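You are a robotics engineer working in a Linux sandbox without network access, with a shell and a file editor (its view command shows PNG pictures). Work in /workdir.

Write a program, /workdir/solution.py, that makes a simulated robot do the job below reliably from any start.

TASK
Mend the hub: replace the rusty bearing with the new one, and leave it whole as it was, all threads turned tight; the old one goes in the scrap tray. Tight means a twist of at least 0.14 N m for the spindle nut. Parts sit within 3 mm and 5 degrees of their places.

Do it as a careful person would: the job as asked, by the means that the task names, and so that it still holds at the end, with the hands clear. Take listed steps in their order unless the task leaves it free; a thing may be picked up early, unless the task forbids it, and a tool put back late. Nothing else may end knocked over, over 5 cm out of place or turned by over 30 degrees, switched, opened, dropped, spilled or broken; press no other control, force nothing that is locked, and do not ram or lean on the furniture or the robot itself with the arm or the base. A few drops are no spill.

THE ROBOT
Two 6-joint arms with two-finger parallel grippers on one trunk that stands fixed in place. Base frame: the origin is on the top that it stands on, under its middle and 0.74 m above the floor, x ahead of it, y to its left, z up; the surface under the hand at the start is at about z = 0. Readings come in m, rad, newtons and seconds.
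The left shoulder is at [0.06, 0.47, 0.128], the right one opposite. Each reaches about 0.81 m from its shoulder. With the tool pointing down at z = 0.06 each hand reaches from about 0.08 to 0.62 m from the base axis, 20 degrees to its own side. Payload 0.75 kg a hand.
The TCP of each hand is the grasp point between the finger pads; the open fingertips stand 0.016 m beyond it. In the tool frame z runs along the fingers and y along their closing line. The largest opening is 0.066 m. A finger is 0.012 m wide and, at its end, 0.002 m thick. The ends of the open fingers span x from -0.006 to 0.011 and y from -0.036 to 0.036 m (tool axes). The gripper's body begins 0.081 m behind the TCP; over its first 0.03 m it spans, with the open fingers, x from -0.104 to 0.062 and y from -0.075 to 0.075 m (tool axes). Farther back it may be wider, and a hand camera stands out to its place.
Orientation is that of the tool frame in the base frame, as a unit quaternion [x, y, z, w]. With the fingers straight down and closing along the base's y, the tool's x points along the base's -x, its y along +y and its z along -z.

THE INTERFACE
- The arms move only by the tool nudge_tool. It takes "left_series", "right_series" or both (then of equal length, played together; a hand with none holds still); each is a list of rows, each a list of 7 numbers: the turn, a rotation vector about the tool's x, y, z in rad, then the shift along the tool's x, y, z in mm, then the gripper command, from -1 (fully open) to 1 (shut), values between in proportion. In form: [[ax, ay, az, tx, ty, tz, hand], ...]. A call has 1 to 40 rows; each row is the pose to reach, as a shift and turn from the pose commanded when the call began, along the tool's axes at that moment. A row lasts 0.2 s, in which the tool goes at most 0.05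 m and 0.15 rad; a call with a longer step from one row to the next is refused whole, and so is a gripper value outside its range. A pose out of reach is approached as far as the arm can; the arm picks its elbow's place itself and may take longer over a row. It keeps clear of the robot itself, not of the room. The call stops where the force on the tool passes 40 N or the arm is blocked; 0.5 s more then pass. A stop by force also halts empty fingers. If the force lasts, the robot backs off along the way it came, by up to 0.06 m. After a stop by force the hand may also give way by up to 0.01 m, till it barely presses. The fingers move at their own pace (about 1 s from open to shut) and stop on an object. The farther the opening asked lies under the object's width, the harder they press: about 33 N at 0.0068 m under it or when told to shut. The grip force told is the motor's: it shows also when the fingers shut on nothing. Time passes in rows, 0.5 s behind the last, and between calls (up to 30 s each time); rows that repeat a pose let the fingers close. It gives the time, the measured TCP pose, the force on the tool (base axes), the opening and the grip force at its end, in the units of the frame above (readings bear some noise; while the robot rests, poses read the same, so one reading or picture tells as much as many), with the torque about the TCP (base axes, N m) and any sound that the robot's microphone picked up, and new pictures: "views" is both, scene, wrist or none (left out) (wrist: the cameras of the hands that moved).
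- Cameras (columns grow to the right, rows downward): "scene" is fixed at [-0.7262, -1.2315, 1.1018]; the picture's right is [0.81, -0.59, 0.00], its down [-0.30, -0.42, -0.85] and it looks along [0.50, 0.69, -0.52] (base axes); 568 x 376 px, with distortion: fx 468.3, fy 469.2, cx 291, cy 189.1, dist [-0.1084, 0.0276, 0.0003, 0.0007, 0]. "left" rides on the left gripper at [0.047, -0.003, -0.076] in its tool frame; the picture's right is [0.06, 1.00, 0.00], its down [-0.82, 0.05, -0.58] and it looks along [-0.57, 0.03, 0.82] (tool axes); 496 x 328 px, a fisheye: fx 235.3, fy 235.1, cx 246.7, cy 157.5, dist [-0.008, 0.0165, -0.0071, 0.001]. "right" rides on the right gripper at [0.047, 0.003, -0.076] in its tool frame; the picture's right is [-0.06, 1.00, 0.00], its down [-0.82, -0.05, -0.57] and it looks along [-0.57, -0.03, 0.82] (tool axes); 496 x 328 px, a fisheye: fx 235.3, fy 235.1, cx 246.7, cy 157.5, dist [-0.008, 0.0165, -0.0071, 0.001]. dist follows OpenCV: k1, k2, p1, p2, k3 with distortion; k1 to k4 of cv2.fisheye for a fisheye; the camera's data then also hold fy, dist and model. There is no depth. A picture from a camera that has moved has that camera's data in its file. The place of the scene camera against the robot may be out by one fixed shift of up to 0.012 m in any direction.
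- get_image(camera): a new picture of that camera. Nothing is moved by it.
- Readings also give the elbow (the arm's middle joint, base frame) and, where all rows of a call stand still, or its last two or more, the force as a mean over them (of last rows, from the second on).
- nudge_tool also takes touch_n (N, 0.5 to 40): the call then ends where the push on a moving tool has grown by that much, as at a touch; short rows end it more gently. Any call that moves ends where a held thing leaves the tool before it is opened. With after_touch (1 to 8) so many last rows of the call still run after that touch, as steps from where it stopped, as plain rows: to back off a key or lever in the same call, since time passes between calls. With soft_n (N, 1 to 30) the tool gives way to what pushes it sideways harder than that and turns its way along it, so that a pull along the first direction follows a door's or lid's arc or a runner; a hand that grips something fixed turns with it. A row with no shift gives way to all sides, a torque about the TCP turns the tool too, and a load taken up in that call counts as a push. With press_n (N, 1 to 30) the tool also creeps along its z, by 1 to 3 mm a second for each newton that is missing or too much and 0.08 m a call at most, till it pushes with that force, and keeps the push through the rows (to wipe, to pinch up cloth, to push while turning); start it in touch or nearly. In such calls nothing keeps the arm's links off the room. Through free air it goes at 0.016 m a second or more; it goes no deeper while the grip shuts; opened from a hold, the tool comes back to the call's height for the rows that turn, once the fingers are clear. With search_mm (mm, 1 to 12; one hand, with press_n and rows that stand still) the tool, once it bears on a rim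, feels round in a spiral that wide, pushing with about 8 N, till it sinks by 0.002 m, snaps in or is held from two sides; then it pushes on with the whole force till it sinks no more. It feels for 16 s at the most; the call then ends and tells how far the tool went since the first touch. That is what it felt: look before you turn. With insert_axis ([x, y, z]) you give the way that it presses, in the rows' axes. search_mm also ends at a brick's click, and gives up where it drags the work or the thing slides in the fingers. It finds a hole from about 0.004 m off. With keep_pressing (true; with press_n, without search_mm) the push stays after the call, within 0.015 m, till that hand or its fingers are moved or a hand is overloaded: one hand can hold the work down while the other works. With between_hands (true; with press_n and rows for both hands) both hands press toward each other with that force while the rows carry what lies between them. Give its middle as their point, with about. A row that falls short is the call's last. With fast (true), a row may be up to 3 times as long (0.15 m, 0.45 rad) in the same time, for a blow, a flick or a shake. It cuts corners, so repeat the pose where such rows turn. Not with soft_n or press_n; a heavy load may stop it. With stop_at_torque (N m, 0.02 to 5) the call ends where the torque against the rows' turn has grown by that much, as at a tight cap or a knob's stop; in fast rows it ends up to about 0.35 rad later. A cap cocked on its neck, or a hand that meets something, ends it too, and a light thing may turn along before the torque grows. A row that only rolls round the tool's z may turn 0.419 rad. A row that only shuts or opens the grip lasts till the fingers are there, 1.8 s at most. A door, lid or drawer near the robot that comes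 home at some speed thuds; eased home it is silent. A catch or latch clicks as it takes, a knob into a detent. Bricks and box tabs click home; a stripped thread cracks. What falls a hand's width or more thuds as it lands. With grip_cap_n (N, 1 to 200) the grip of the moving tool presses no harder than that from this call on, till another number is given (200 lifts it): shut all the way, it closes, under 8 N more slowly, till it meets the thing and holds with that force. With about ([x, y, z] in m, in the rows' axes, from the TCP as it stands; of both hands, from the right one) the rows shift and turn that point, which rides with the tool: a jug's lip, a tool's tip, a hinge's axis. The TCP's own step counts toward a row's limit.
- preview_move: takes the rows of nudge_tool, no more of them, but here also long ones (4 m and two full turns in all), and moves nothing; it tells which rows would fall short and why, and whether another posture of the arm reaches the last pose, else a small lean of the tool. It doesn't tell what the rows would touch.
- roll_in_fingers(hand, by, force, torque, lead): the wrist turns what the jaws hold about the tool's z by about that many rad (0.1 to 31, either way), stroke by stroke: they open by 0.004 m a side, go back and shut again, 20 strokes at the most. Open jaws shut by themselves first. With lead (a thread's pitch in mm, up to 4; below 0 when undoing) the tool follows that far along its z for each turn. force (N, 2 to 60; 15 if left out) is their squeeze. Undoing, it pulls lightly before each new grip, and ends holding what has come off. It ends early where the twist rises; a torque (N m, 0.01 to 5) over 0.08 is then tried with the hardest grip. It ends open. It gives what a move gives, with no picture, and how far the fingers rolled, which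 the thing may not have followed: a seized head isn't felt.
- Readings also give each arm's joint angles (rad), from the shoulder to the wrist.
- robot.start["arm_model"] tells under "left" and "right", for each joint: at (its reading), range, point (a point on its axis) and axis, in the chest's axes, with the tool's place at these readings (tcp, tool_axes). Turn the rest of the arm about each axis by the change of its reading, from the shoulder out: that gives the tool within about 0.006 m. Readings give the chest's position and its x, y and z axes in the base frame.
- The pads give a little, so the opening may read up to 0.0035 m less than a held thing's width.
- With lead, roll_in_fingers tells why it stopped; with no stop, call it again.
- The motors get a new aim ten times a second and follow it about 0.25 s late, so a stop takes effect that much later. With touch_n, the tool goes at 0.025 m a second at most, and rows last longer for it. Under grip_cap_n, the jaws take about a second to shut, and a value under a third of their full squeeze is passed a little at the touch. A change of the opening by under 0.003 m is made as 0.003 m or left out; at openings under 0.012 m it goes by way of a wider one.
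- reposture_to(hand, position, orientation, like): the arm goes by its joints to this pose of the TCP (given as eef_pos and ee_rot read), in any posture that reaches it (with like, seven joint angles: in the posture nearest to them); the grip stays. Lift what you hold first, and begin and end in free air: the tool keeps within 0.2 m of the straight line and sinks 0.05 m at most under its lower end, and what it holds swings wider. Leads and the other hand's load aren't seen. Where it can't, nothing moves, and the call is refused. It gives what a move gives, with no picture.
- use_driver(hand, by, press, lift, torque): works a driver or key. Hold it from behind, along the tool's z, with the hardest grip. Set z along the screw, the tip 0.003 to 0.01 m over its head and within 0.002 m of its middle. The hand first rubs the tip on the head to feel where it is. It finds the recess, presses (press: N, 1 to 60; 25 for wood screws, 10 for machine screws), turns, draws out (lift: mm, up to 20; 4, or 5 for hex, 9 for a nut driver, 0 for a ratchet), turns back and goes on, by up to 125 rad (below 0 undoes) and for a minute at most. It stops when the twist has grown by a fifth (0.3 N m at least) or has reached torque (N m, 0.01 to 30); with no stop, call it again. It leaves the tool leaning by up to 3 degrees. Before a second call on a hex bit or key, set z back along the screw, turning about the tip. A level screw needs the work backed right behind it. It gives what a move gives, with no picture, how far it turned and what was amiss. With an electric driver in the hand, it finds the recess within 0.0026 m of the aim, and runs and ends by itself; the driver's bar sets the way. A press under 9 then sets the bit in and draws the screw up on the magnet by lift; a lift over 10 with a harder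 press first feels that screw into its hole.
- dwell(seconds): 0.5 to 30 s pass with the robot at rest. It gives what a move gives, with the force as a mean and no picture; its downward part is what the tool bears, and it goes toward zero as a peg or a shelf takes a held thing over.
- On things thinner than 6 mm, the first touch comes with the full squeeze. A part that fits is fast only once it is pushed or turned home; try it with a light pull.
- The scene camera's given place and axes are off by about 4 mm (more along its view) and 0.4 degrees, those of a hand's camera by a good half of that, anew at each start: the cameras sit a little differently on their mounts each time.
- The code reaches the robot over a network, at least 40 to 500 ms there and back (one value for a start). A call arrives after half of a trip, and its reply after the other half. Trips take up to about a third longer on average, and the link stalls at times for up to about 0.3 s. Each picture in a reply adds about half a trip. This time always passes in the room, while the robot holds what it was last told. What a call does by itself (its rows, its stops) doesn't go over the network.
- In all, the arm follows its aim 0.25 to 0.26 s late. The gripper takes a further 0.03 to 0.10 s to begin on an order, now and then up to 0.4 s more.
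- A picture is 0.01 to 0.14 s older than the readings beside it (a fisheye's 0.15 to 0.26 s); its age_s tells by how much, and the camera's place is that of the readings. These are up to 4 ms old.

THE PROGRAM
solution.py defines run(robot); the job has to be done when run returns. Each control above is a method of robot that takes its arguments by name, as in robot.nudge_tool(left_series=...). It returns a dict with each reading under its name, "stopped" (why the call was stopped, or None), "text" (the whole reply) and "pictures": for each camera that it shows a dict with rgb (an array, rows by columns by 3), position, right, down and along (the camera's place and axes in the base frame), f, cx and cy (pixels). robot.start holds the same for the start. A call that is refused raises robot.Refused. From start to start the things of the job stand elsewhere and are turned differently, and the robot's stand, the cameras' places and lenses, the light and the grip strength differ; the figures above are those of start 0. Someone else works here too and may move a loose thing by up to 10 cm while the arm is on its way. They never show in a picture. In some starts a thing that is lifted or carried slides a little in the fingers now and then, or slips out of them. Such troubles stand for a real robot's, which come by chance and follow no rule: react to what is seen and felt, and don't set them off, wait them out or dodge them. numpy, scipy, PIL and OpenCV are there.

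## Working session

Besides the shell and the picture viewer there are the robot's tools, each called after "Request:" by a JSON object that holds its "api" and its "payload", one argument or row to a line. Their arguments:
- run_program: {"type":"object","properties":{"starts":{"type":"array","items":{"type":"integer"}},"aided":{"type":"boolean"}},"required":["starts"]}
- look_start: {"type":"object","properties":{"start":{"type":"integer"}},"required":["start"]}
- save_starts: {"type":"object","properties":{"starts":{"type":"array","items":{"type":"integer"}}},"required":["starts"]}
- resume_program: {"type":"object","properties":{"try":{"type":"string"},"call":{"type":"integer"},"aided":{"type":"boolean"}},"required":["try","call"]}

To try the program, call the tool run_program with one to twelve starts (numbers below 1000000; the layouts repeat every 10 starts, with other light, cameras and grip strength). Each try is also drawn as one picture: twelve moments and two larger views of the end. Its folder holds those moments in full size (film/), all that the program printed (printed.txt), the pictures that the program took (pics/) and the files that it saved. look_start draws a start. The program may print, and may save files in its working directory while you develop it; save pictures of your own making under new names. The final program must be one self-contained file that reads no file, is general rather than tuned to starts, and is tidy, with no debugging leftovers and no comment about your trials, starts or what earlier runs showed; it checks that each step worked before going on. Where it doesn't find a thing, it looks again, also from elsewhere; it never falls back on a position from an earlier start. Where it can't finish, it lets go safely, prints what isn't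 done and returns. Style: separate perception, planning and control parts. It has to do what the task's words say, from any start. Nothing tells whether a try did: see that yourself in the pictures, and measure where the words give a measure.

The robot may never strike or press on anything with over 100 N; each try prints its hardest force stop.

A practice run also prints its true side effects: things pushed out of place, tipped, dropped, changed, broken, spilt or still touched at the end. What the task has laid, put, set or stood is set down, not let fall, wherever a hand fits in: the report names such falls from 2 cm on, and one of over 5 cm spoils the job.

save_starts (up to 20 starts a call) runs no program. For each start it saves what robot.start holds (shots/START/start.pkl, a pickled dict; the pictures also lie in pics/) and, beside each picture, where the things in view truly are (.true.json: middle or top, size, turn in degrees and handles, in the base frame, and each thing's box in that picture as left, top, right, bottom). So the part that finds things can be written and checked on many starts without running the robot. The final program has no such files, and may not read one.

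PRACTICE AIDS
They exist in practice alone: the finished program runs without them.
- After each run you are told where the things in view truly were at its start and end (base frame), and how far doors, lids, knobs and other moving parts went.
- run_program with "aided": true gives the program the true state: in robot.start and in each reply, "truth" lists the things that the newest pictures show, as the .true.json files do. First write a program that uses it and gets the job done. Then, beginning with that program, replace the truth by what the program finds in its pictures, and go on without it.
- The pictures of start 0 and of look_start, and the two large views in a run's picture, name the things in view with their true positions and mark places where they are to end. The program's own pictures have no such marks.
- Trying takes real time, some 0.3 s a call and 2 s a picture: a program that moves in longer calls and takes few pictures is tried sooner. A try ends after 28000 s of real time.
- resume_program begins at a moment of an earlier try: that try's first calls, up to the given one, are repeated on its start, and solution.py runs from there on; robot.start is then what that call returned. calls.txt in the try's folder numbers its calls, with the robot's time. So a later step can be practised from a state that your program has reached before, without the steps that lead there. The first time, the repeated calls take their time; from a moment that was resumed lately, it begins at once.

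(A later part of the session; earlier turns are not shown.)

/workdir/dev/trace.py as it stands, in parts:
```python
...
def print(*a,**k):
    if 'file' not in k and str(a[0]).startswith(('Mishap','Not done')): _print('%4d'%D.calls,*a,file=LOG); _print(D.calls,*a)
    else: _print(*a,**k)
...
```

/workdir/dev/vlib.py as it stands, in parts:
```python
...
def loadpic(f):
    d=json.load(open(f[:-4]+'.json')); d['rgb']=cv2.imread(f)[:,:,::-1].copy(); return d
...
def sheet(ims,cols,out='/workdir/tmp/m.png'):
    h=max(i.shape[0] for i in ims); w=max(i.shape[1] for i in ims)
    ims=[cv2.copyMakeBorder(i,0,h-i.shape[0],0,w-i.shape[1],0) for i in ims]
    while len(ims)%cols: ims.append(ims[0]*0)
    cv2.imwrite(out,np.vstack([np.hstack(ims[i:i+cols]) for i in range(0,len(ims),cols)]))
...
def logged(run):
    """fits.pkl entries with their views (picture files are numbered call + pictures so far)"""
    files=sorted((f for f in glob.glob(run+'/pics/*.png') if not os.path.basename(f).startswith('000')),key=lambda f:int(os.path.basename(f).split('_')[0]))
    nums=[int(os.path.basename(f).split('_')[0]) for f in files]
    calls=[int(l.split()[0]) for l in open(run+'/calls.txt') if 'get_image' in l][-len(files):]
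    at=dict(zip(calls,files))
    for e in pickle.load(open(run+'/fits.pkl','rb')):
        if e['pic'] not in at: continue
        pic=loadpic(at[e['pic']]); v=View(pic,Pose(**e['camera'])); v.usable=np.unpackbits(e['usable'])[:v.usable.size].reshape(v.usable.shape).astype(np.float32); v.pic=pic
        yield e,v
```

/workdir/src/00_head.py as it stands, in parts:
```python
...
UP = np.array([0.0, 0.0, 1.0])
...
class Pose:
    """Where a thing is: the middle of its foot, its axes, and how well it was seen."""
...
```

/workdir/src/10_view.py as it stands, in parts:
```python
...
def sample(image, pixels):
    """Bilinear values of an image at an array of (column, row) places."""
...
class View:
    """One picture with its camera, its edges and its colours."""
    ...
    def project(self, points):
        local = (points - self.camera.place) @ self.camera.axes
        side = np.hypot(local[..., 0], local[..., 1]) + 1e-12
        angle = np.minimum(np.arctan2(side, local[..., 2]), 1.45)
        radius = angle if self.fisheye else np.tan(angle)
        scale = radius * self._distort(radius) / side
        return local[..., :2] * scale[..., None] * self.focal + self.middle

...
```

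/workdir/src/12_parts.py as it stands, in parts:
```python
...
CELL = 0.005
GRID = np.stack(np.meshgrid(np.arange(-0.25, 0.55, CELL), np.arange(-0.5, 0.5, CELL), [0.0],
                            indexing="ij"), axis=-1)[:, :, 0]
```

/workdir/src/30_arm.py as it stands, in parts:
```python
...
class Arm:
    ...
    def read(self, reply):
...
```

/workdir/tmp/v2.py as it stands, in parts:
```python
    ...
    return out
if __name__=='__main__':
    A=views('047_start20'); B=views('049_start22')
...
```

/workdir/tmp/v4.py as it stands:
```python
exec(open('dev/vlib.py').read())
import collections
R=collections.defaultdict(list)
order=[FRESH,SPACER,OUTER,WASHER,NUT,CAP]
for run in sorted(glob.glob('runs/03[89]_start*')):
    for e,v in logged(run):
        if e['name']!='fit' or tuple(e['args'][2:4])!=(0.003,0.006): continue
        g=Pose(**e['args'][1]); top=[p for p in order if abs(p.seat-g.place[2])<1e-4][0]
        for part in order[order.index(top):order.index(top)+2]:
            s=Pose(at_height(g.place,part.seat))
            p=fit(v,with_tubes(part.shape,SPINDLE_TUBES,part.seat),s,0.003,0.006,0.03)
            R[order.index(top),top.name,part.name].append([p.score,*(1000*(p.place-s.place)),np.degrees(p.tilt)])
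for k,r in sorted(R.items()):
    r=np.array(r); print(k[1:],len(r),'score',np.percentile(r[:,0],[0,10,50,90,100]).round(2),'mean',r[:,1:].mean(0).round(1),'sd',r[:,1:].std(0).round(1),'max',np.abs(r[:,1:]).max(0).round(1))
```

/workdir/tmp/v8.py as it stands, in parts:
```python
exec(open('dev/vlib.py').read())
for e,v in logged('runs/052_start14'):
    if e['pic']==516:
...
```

```bash
cd /workdir; cut -c1-190 runs/053_start10/trace.txt | awk '$1>=140 && $1<=190' | grep -v "clear\|ease" | head -50; echo ...;  cut -c1-190 runs/053_start10/trace.txt | sed -n '/=== step 18/,$p' | grep -v "clear\|ease\|let_down\|free_hands" | head -70
```

```text
 140     . roll n1 True l [140.3  51.2 140.3] off[0. 0. 0.] F[ 1.  1. -1.] Tz-0.04 w0.0277
 140     > comes_free
 141        .. l [140.5  51.6 140.8] off[ 0.2  0.4 -3.5] F[ 2. -4. -6.] Tz0.06 w0.0277
 142        .. l [139.8  53.3 144.8] off[-0.5  2.1 -3.5] F[-0. -0. -9.] Tz0.03 w0.0277
 142     < comes_free True
 142    > draw_up
 143       .. l [139.6  52.6 148.5] off[-0.2 -0.7 -0.3] F[ 0. -1. -7.] Tz0.03 w0.0277
 144       .. l [139.5  52.6 152.5] off[-0.3 -0.7 -0.3] F[ 1. -1. -8.] Tz0.03 w0.0277
 145       .. l [138.5  52.1 156.9] off[-1.3 -1.2  0.1] F[-0. -1. -8.] Tz-0.03 w0.0277
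 146     > gauge
 147      W spindle nut [0.138, 0.052, 0.145] tilt 1 yaw 90.0 was [0.14, 0.05, 0.118] -90.0
 147      ~ fit_held pic 147 P([137.7  53.2 137.5] tilt 0.2 yaw 92 s0.45) spindle nut d[-0.3  1.2  0.5] t1 y90.0
 147   > park
 147    > set_down [160.0, 230.0, 0.0]
 149     !! stopped in row 5 (left hand): the held thing left the tool; the commanded pose is now the measured one
 149 Mishap: the left arm was stopped on its way: stopped in row 5 (left hand): the held thing left the tool; the commanded pose is now the measured one.
 149  > recover nut
 149   > free_hands
 149    > let_down
 152   < free_hands False
 152   > locate nut
 152    > examine nut (P([139.7  51.9 110. ] tilt 0.0 yaw 0 s0.00) P([138.1  51.9 112.7] tilt 11.5 yaw 0 s0.00) P([139.   50.4 112.7] tilt 11.5 yaw 63 s0.00) P([140.7  50.6 112.7] tilt 11.5 
 156     . settle n1  l [131.6  35.6 207.3] off[-0.1  0.   0.4] F[-3. 14. -7.] Tz0.04 w0.0660
 157     W spindle nut [0.032, 0.172, 0.014] tilt 90 yaw 166.0 was [0.138, 0.052, 0.145] 90.0
 158     . settle n1  l [148.6  63.6 208.4] off[-3.3 -1.8  1.5] F[  4. -16.   6.] Tz-0.03 w0.0660
 159     ~ fit_twice pic 159 P([130.5  55.2 130.2] tilt 0.1 yaw 17 s0.36) 
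 159    < examine P([130.5  55.2 130.2] tilt 0.1 yaw 17 s0.36)
 159    > survey
 168    < survey (   )
 168    > spotted (   ) nut
 168     ~ find_loose pic 168 P([357.7  55.9  14.1] tilt 89.9 yaw -101 s0.68) 
 168     ~ find_loose pic 168 P([ 98.  301.   13.6] tilt 89.9 yaw -101 s0.58) 
 168     ~ find_loose pic 168 P([   7.6 -399.6   12.7] tilt 90.0 yaw -23 s0.38) 
 168     ~ find_loose pic 168 P([ 140.1 -442.8   13.9] tilt 90.0 yaw 167 s0.37) 
 168    < spotted (P([357.7  55.9  13.8] tilt 89.9 yaw -101 s0.68) P([ 98.  301.   13.8] tilt 89.9 yaw -101 s0.58) P([196.  100.4  13.8] tilt 90.0 yaw 2 s0.54) P([ 14.6 217.9  13.8] tilt 90.
 168    > examine nut (P([359.3  63.8   0. ] tilt 0.0 yaw 0 s0.00) P([351.3  63.8  13.8] tilt 90.0 yaw 0 s0.00) P([351.5  62.   13.8] tilt 90.0 yaw 13 s0.00) P([352.1  60.4  13.8] tilt 90.0 
 172     . settle n1  l [360.5  82.5 163.9] off[0.9 0.5 0.3] F[ 7. -8. -1.] Tz-0.02 w0.0660
 174     . settle n1  l [354.3  47.2 163.7] off[0.1 0.8 0.1] F[-13.  16.  -7.] Tz0.00 w0.0660
 175     ~ fit_twice pic 175 P([372.6  41.9  14.9] tilt 89.2 yaw 159 s0.32) 
 175    < examine P([372.6  41.9  14.9] tilt 89.2 yaw 159 s0.32)
 175    > examine nut (P([ 99.7 308.9   0. ] tilt 0.0 yaw 0 s0.00) P([ 91.7 308.9  13.8] tilt 90.0 yaw 0 s0.00) P([ 91.9 307.1  13.8] tilt 90.0 yaw 13 s0.00) P([ 92.5 305.5  13.8] tilt 90.0 
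 179     . settle n1  l [ 87.9 295.4 163. ] off[-0.6  0.8 -0.6] F[ 1.  4. -4.] Tz0.03 w0.0660
 181     . settle n1  l [114.3 318.2 164.4] off[-0.2 -1.3  0.8] F[  2. -10.   3.] Tz0.04 w0.0660
 182     ~ fit_twice pic 182 P([ 91.3 307.4  13.7] tilt 89.1 yaw 81 s0.50) 
 182    < examine P([ 91.3 307.4  13.7] tilt 89.1 yaw 81 s0.50)
 182  > stow nut
 182  > stow washer
 182   > take washer
 182    > reach_seat washer
 188     . settle n3  l [140.5  49.4 133.4] off[ 0.4  0.3 -0.9] F[ 0. -2.  6.] Tz-0.02 w0.0361
...
=== step 18 after call 533 fit the nut
 533  > mount nut
 533   > fetch nut
 533    > take nut
 533     > reach_for nut
 533      > grasp left nut P([ 91.3 307.4  13.7] tilt 89.1 yaw 81 s0.50) 0.0504 ()
 533      < grasp (-1.758 0)
 538      . settle n2  l [ 92.1 313.5  92.4] off[-0.2  0.1  0.4] F[1. 1. 7.] Tz-0.01 w0.0656
 539      ~ fit pic 539 P([ 97.6 303.7  14.2] tilt 89.0 yaw 81 s0.27) 
 539 Mishap: the nut is not where it was.
 539  > recover nut
 542   > locate nut
 542    > examine nut (P([ 92.8 315.2   0. ] tilt 0.0 yaw 0 s0.00) P([ 84.8 315.2  13.8] tilt 90.0 yaw 0 s0.00) P([ 85.  313.5  13.8] tilt 90.0 yaw 13 s0.00) P([ 85.5 311.8  13.8] tilt 90.0 
 543     . settle n1  l [ 76.  318.8 165.8] off[1.2 0.3 2.2] F[ 0. -6.  5.] Tz-0.03 w0.0656
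 545     . settle n1  l [109.3 306.4 163.6] off[ 0.2 -0.9 -0. ] F[-4.  7. -4.] Tz0.03 w0.0656
 546     ~ fit_twice pic 546 P([ 97.2 300.3  13.7] tilt 89.9 yaw -11 s0.49) 
 546    < examine P([ 97.2 300.3  13.7] tilt 89.9 yaw -11 s0.49)
 546  > mount nut
 546   > fetch nut
 546    > take nut
 546     > reach_for nut
 546      > grasp left nut P([ 97.2 300.3  13.7] tilt 89.9 yaw -11 s0.49) 0.0504 (arr)
 546      < grasp (-3.353 -0.75)
 550      . settle n1  l [111.8 296.8  90.6] off[ 1.6 -0.7  0.4] F[ 3. -1.  7.] Tz-0.09 w0.0656
 551      ~ fit pic 551 P([ 77.4 306.1  13.8] tilt 89.9 yaw 15 s0.20) 
 551 Mishap: the nut is not where it was.
 551  > recover nut
 554   > locate nut
 554    > examine nut (P([105.  298.6   0. ] tilt 0.0 yaw 0 s0.00) P([ 97.  298.6  13.8] tilt 90.0 yaw 0 s0.00) P([ 97.2 296.8  13.8] tilt 90.0 yaw 13 s0.00) P([ 97.8 295.2  13.8] tilt 90.0 
 558     . settle n1  l [ 86.9 301.6 163.2] off[-0.   0.7 -0.4] F[-2.  5. -5.] Tz0.01 w0.0656
 560     . settle n1  l [120.3 291.7 164.5] off[-1.4  0.3  0.9] F[-4.  6. -4.] Tz-0.03 w0.0656
 561     ~ fit_twice pic 561 P([129.  291.3  14. ] tilt 89.7 yaw -6 s0.57) 
 561    < examine P([129.  291.3  14. ] tilt 89.7 yaw -6 s0.57)
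 561  > mount nut
 561   > fetch nut
 561    > take nut
 561     > reach_for nut
 561      > grasp left nut P([129.  291.3  14. ] tilt 89.7 yaw -6 s0.57) 0.0504 (arr arr)
 561      < grasp (-0.2406 0)
 566      . settle n2  l [123.3 291.4  90.9] off[-0.3 -1.2 -0.7] F[1. 0. 6.] Tz-0.02 w0.0656
 567      ~ fit pic 567 P([132.6 296.8  13.7] tilt 89.7 yaw -5 s0.17) 
 567 Mishap: the nut is not where it was.
 567  > recover nut
 570   > locate nut
 570    > examine nut (P([121.2 293.2   0. ] tilt 0.0 yaw 0 s0.00) P([113.2 293.2  13.8] tilt 90.0 yaw 0 s0.00) P([113.4 291.4  13.8] tilt 90.0 yaw 13 s0.00) P([114.  289.7  13.8] tilt 90.0 
 574     . settle n1  l [103.9 298.1  75.5] off[0.9 4.  1.9] F[-0. -0.  7.] Tz-0.04 w0.0656
 576     . settle n1  l [138.3 286.6  71.5] off[-0.1 -0.7 -2.1] F[-4.  6. -0.] Tz-0.06 w0.0656
 577     ~ fit_twice pic 577 P([127.7 272.5  14.3] tilt 89.7 yaw -11 s0.33) 
 577    < examine P([127.7 272.5  14.3] tilt 89.7 yaw -11 s0.33)
 577    > examine nut (P([139.7  51.9 110. ] tilt 0.0 yaw 0 s0.00) P([138.1  51.9 112.7] tilt 11.5 yaw 0 s0.00) P([139.   50.4 112.7] tilt 11.5 yaw 63 s0.00) P([140.7  50.6 112.7] tilt 11.5 
 581     . settle n1  l [131.8  36.3 205.6] off[ 0.2  0.7 -1.4] F[-2. 13. -5.] Tz-0.05 w0.0656
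 583     . settle n1  l [149.7  64.3 208.7] off[-2.2 -1.   1.7] F[  4. -16.   5.] Tz0.01 w0.0656
 584     ~ fit_twice pic 584 P([133.1  53.5 120.3] tilt 0.0 yaw 18 s0.34) indle washer d[-6.9  3.5 13.8] t0 y-83.0
 584    < examine P([133.1  53.5 120.3] tilt 0.0 yaw 18 s0.34)
 584    > survey
 593    < survey (   )
 593    > spotted (   ) nut
 593     ~ find_loose pic 593 P([358.   55.7  14.3] tilt 89.9 yaw -101 s0.69) 
 593     ~ find_loose pic 593 P([101.4 300.4  13.5] tilt 89.9 yaw -96 s0.53) 
 593     ~ find_loose pic 593 P([208.1 -19.9  13.7] tilt 90.0 yaw -12 s0.36) 
 593     ~ find_loose pic 593 P([326.6 -53.5  13.9] tilt 90.0 yaw -14 s0.37) 
 593    < spotted (P([358.   55.7  13.8] tilt 89.9 yaw -101 s0.69) P([101.4 300.4  13.8] tilt 89.9 yaw -96 s0.53) P([194.6 101.7  13.8] tilt 90.0 yaw -1 s0.51) P([-111.2 -117.3   13.8] tilt 
 593    > examine nut (P([359.6  63.5   0. ] tilt 0.0 yaw 0 s0.00) P([351.6  63.5  13.8] tilt 90.0 yaw 0 s0.00) P([351.8  61.7  13.8] tilt 90.0 yaw 13 s0.00) P([352.4  60.1  13.8] tilt 90.0 
 597     . settle n1  l [360.9  82.  163.6] off[ 1.1  0.3 -0. ] F[  9. -11.  -0.] Tz0.06 w0.0656
 599     . settle n1  l [352.7  45.8 164.5] off[-1.7 -0.3  0.9] F[-12.  17.  -7.] Tz-0.01 w0.0656
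 600     ~ fit_twice pic 600 P([372.3  42.   15.4] tilt 89.1 yaw 160 s0.35) 
 600    < examine P([372.3  42.   15.4] tilt 89.1 yaw 160 s0.35)
 600    > examine nut (P([102.8 308.3   0. ] tilt 0.0 yaw 0 s0.00) P([ 94.8 308.3  13.8] tilt 90.0 yaw 0 s0.00) P([ 95.  306.6  13.8] tilt 90.0 yaw 13 s0.00) P([ 95.6 304.9  13.8] tilt 90.0 
 604     . settle n1  l [ 86.8 302.3 162.8] off[ 0.8  1.  -0.8] F[-0. -3. -7.] Tz0.02 w0.0656
 606     . settle n1  l [119.8 310.6 164.5] off[-1.   0.1  0.9] F[-2.  1. -4.] Tz-0.03 w0.0656
```

```bash
cd /workdir; cat > tmp/v5.py <<'EOF'
exec(open('dev/vlib.py').read())
def surveys(run):
    files=sorted((f for f in glob.glob(run+'/pics/*.png') if not os.path.basename(f).startswith('000')),key=lambda f:int(os.path.basename(f).split('_')[0]))
    calls=[int(l.split()[0]) for l in open(run+'/calls.txt') if 'get_image' in l][-len(files):]
    E=[e for e in pickle.load(open(run+'/fits.pkl','rb')) if e['name']=='find_loose']; out={}
    for i in range(0,len(E),4):
        k=calls.index(E[i]['pic']); vs=[]
        for e,f in zip(E[i:i+4],files[k-3:k+1]):
            pic=loadpic(f); v=View(pic,Pose(**e['camera'])); v.usable=np.unpackbits(e['usable'])[:v.usable.size].reshape(v.usable.shape).astype(np.float32); v.pic=pic; vs.append(v)
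        out[E[i]['pic']]=vs
    return out
if __name__=='__main__':
    S=surveys('runs/053_start10'); print(list(S))
    k=list(S)
    sheet([v.pic['rgb'][:,:,::-1] for j in (k[0],k[1]) for v in (S[j][0],S[j][1],S[j][2])],3)
EOF
python3 tmp/v5.py
```

```text
[27, 168, 224, 593, 663]
```

View /workdir/tmp/m.png

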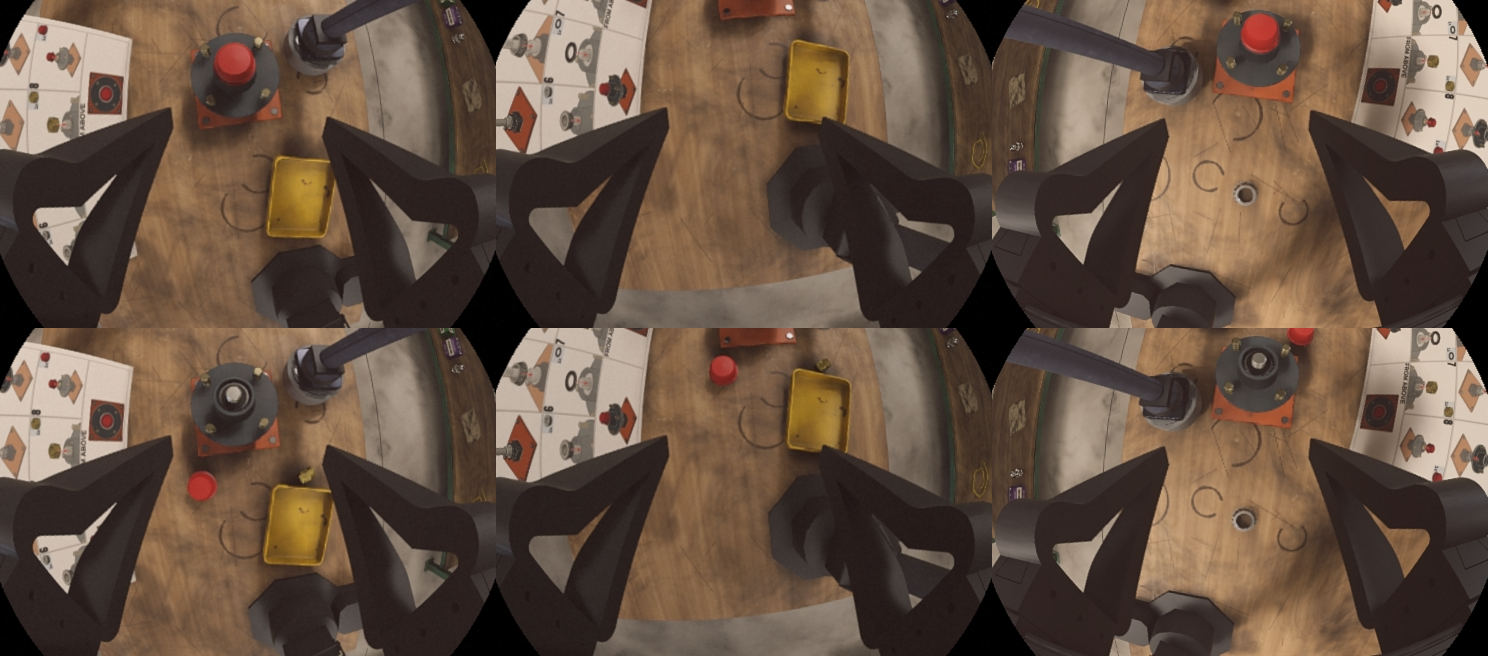

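```bash
cd /workdir; cat > tmp/v6.py <<'EOF'
__name__='x'
exec(open('tmp/v5.py').read())
def changes(before, views):
    total = seen = np.zeros(GRID.shape[:2])
    for pair in zip(before, views):
        pixels = [view.project(GRID + 0.01 * UP) for view in pair]
        old, new = (sample(np.dstack([view.chroma, 0.5 * np.log(view.bright + 6)]), at) for view, at in zip(pair, pixels))
        usable = np.all([sample(view.usable, at) > 0.99 for view, at in zip(pair, pixels)], axis=0)
        new = new - np.median((new - old)[usable], axis=0)
        beyond = np.maximum(new - cv2.dilate(old, np.ones((3, 3))), cv2.erode(old, np.ones((3, 3))) - new)
        total, seen = total + usable * np.clip(beyond.max(axis=2) / 0.15, 0, 1), seen + usable
    return cv2.GaussianBlur(total / np.maximum(seen, 1.5), (0, 0), 0.01 / CELL)
ims=[]
for run,pairs in (('runs/053_start10',[(0,1),(2,3)]),('runs/053_start15',[(1,2)]),('runs/052_start14',[(1,2)])):
    S=surveys(run); k=list(S)
    for a,b in pairs:
        c=changes(S[k[a]],S[k[b]])
        pk=np.argwhere((c>=cv2.dilate(c,np.ones((9,9))))&(c>0.08)); pk=sorted(pk,key=lambda p:-c[tuple(p)])[:12]
        print(run,k[a],k[b],[(np.round(GRID[tuple(p)][:2]*1000).astype(int).tolist(),round(float(c[tuple(p)]),2)) for p in pk])
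        ims.append(cv2.resize(cv2.applyColorMap((255*np.clip(c,0,1)).astype(np.uint8),cv2.COLORMAP_JET)[::-1,::-1],None,fx=2,fy=2))
sheet(ims,4)
EOF
python3 tmp/v6.py
```

```text
runs/053_start10 27 168 [([210, 170], 0.99), ([30, 170], 0.65), ([140, 60], 0.51), ([135, 25], 0.5)]
runs/053_start10 224 593 [([55, 255], 0.98), ([150, -190], 0.74), ([140, 40], 0.16), ([155, 230], 0.14)]
runs/053_start15 218 273 [([135, 35], 0.85), ([180, 45], 0.76), ([135, 90], 0.69), ([250, 135], 0.6), ([155, -50], 0.5), ([215, -15], 0.38), ([145, 150], 0.37), ([145, -150], 0.11), ([90, 295], 0.1)]
runs/052_start14 205 559 [([180, 60], 0.99), ([90, 55], 0.99), ([285, 0], 0.98), ([85, 245], 0.97), ([300, -75], 0.93), ([335, -65], 0.92), ([410, 40], 0.85), ([150, 130], 0.84), ([305, 100], 0.82), ([530, 140], 0.73), ([445, 125], 0.72), ([130, -120], 0.69)]
```

View /workdir/tmp/m.png

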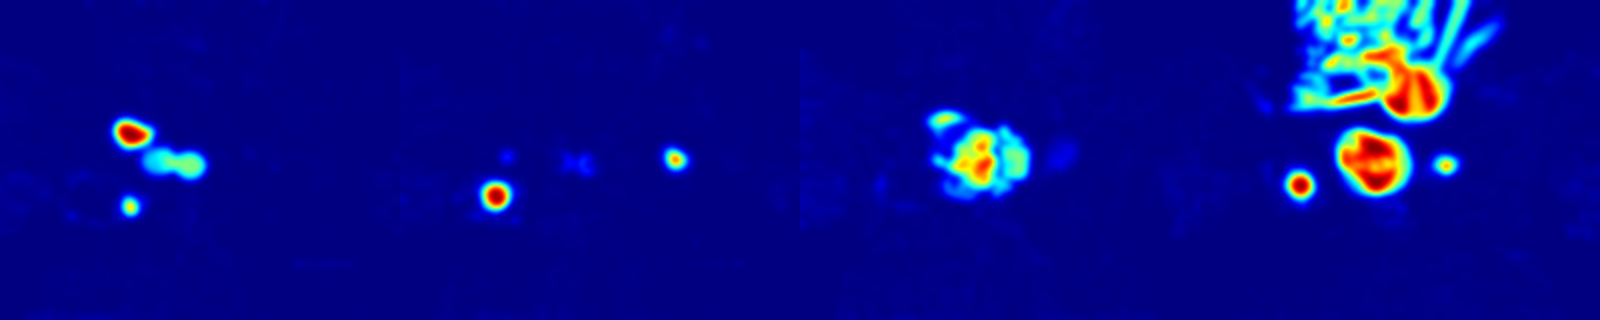

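```bash
cd /workdir; df -h . | tail -1; du -sh runs; for r in 053_start14 053_start16 053_start10; do echo $r; grep -h "W four-stud\|W scrap\|=== step" runs/$r/trace.txt | cut -c1-130 | grep -B1 " W " | grep -v '^--'; done; python3 - <<'EOF'
import re
s=open('/workdir/tmp/v4.py').read().replace("runs/03[89]_start*","runs/05[2-9]_start*")
open('/workdir/tmp/v4.py','w').write(s)
EOF
python3 tmp/v4.py
```

```text
/dev/vda        252G  2.5G   79G   4% /
1.1G	runs
053_start14
=== step 4 after call 35 take off the cap
  45      W four-stud hub [0.14, 0.052, 0.076] tilt 0 yaw -90.0 was [0.14, 0.05, 0.076] -90.0
=== step 10 after call 242 sight the bare spindle
 250    W four-stud hub [0.239, -0.091, 0.036] tilt 0 yaw -90.0 was [0.14, 0.052, 0.076] -90.0
=== step 16 after call 527 fit the outer bearing
 532     W four-stud hub [0.14, 0.051, 0.076] tilt 0 yaw -88.0 was [0.239, -0.091, 0.036] -90.0
053_start16
=== step 4 after call 62 take off the cap
  73      W four-stud hub [0.14, 0.052, 0.076] tilt 0 yaw -90.0 was [0.14, 0.05, 0.076] -90.0
=== step 10 after call 273 sight the bare spindle
 280    W four-stud hub [0.162, -0.097, 0.036] tilt 0 yaw -93.0 was [0.14, 0.052, 0.076] -90.0
=== step 16 after call 497 fit the outer bearing
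 502     W four-stud hub [0.139, 0.051, 0.076] tilt 0 yaw -94.0 was [0.162, -0.097, 0.036] -93.0
053_start10
=== step 10 after call 264 sight the bare spindle
 271    W four-stud hub [0.233, -0.103, 0.036] tilt 0 yaw -85.0 was [0.14, 0.05, 0.076] -90.0
=== step 16 after call 488 fit the outer bearing
 493     W four-stud hub [0.14, 0.051, 0.076] tilt 0 yaw -89.0 was [0.233, -0.103, 0.036] -85.0
('new bearing', 'new bearing') 6 score [0.45 0.46 0.51 0.54 0.55] mean [ 0.3  0.3 -0.4  0.2] sd [0.2 0.5 0.2 0.1] max [0.6 0.8 0.8 0.4]
('new bearing', 'spacer') 6 score [0.36 0.36 0.39 0.42 0.45] mean [-1.1 -2.6 -0.2  0.3] sd [1.  1.7 0.1 0.2] max [3.  4.2 0.3 0.6]
('spacer', 'outer bearing') 5 score [0.28 0.28 0.28 0.31 0.32] mean [-0.7  4.1 -0.1  0.2] sd [0.6 0.6 0.2 0. ] max [1.3 4.8 0.3 0.2]
('spacer', 'spacer') 5 score [0.43 0.44 0.45 0.49 0.5 ] mean [ 0.1  0.  -0.2  0.2] sd [0.3 0.5 0.3 0.1] max [0.6 1.  0.8 0.3]
('outer bearing', 'outer bearing') 5 score [0.18 0.22 0.76 0.79 0.79] mean [ 0.2 -1.7 -1.2  0.2] sd [1.8 1.4 1.  0.1] max [3.  4.5 2.2 0.3]
('outer bearing', 'washer') 5 score [0.18 0.19 0.37 0.38 0.39] mean [0.6 0.7 0.4 0.1] sd [2.4 1.9 0.4 0.1] max [3.8 3.1 0.9 0.2]
('washer', 'nut') 3 score [0.28 0.28 0.29 0.32 0.33] mean [-0.9  3.5  0.1  0.2] sd [0.6 0.3 0.6 0.1] max [1.5 3.9 0.8 0.2]
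('washer', 'washer') 3 score [0.47 0.48 0.53 0.6  0.62] mean [ 0.3 -0.2 -0.1  0.2] sd [0.3 0.1 0.9 0.1] max [0.6 0.4 1.2 0.3]
('nut', 'cap') 2 score [0.25 0.26 0.29 0.32 0.33] mean [1.4 1.3 0.8 0.2] sd [1.1 0.9 1.1 0.1] max [2.6 2.2 1.9 0.3]
('nut', 'nut') 2 score [0.54 0.54 0.54 0.55 0.55] mean [0.1 0.6 0.8 0.1] sd [0.2 0.3 0.1 0.1] max [0.3 0.9 0.9 0.2]
('cap', 'cap') 2 score [0.62 0.62 0.62 0.62 0.62] mean [-0.2  1.   1.3  0.2] sd [0.3 0.2 0.1 0. ] max [0.5 1.3 1.4 0.2]
```

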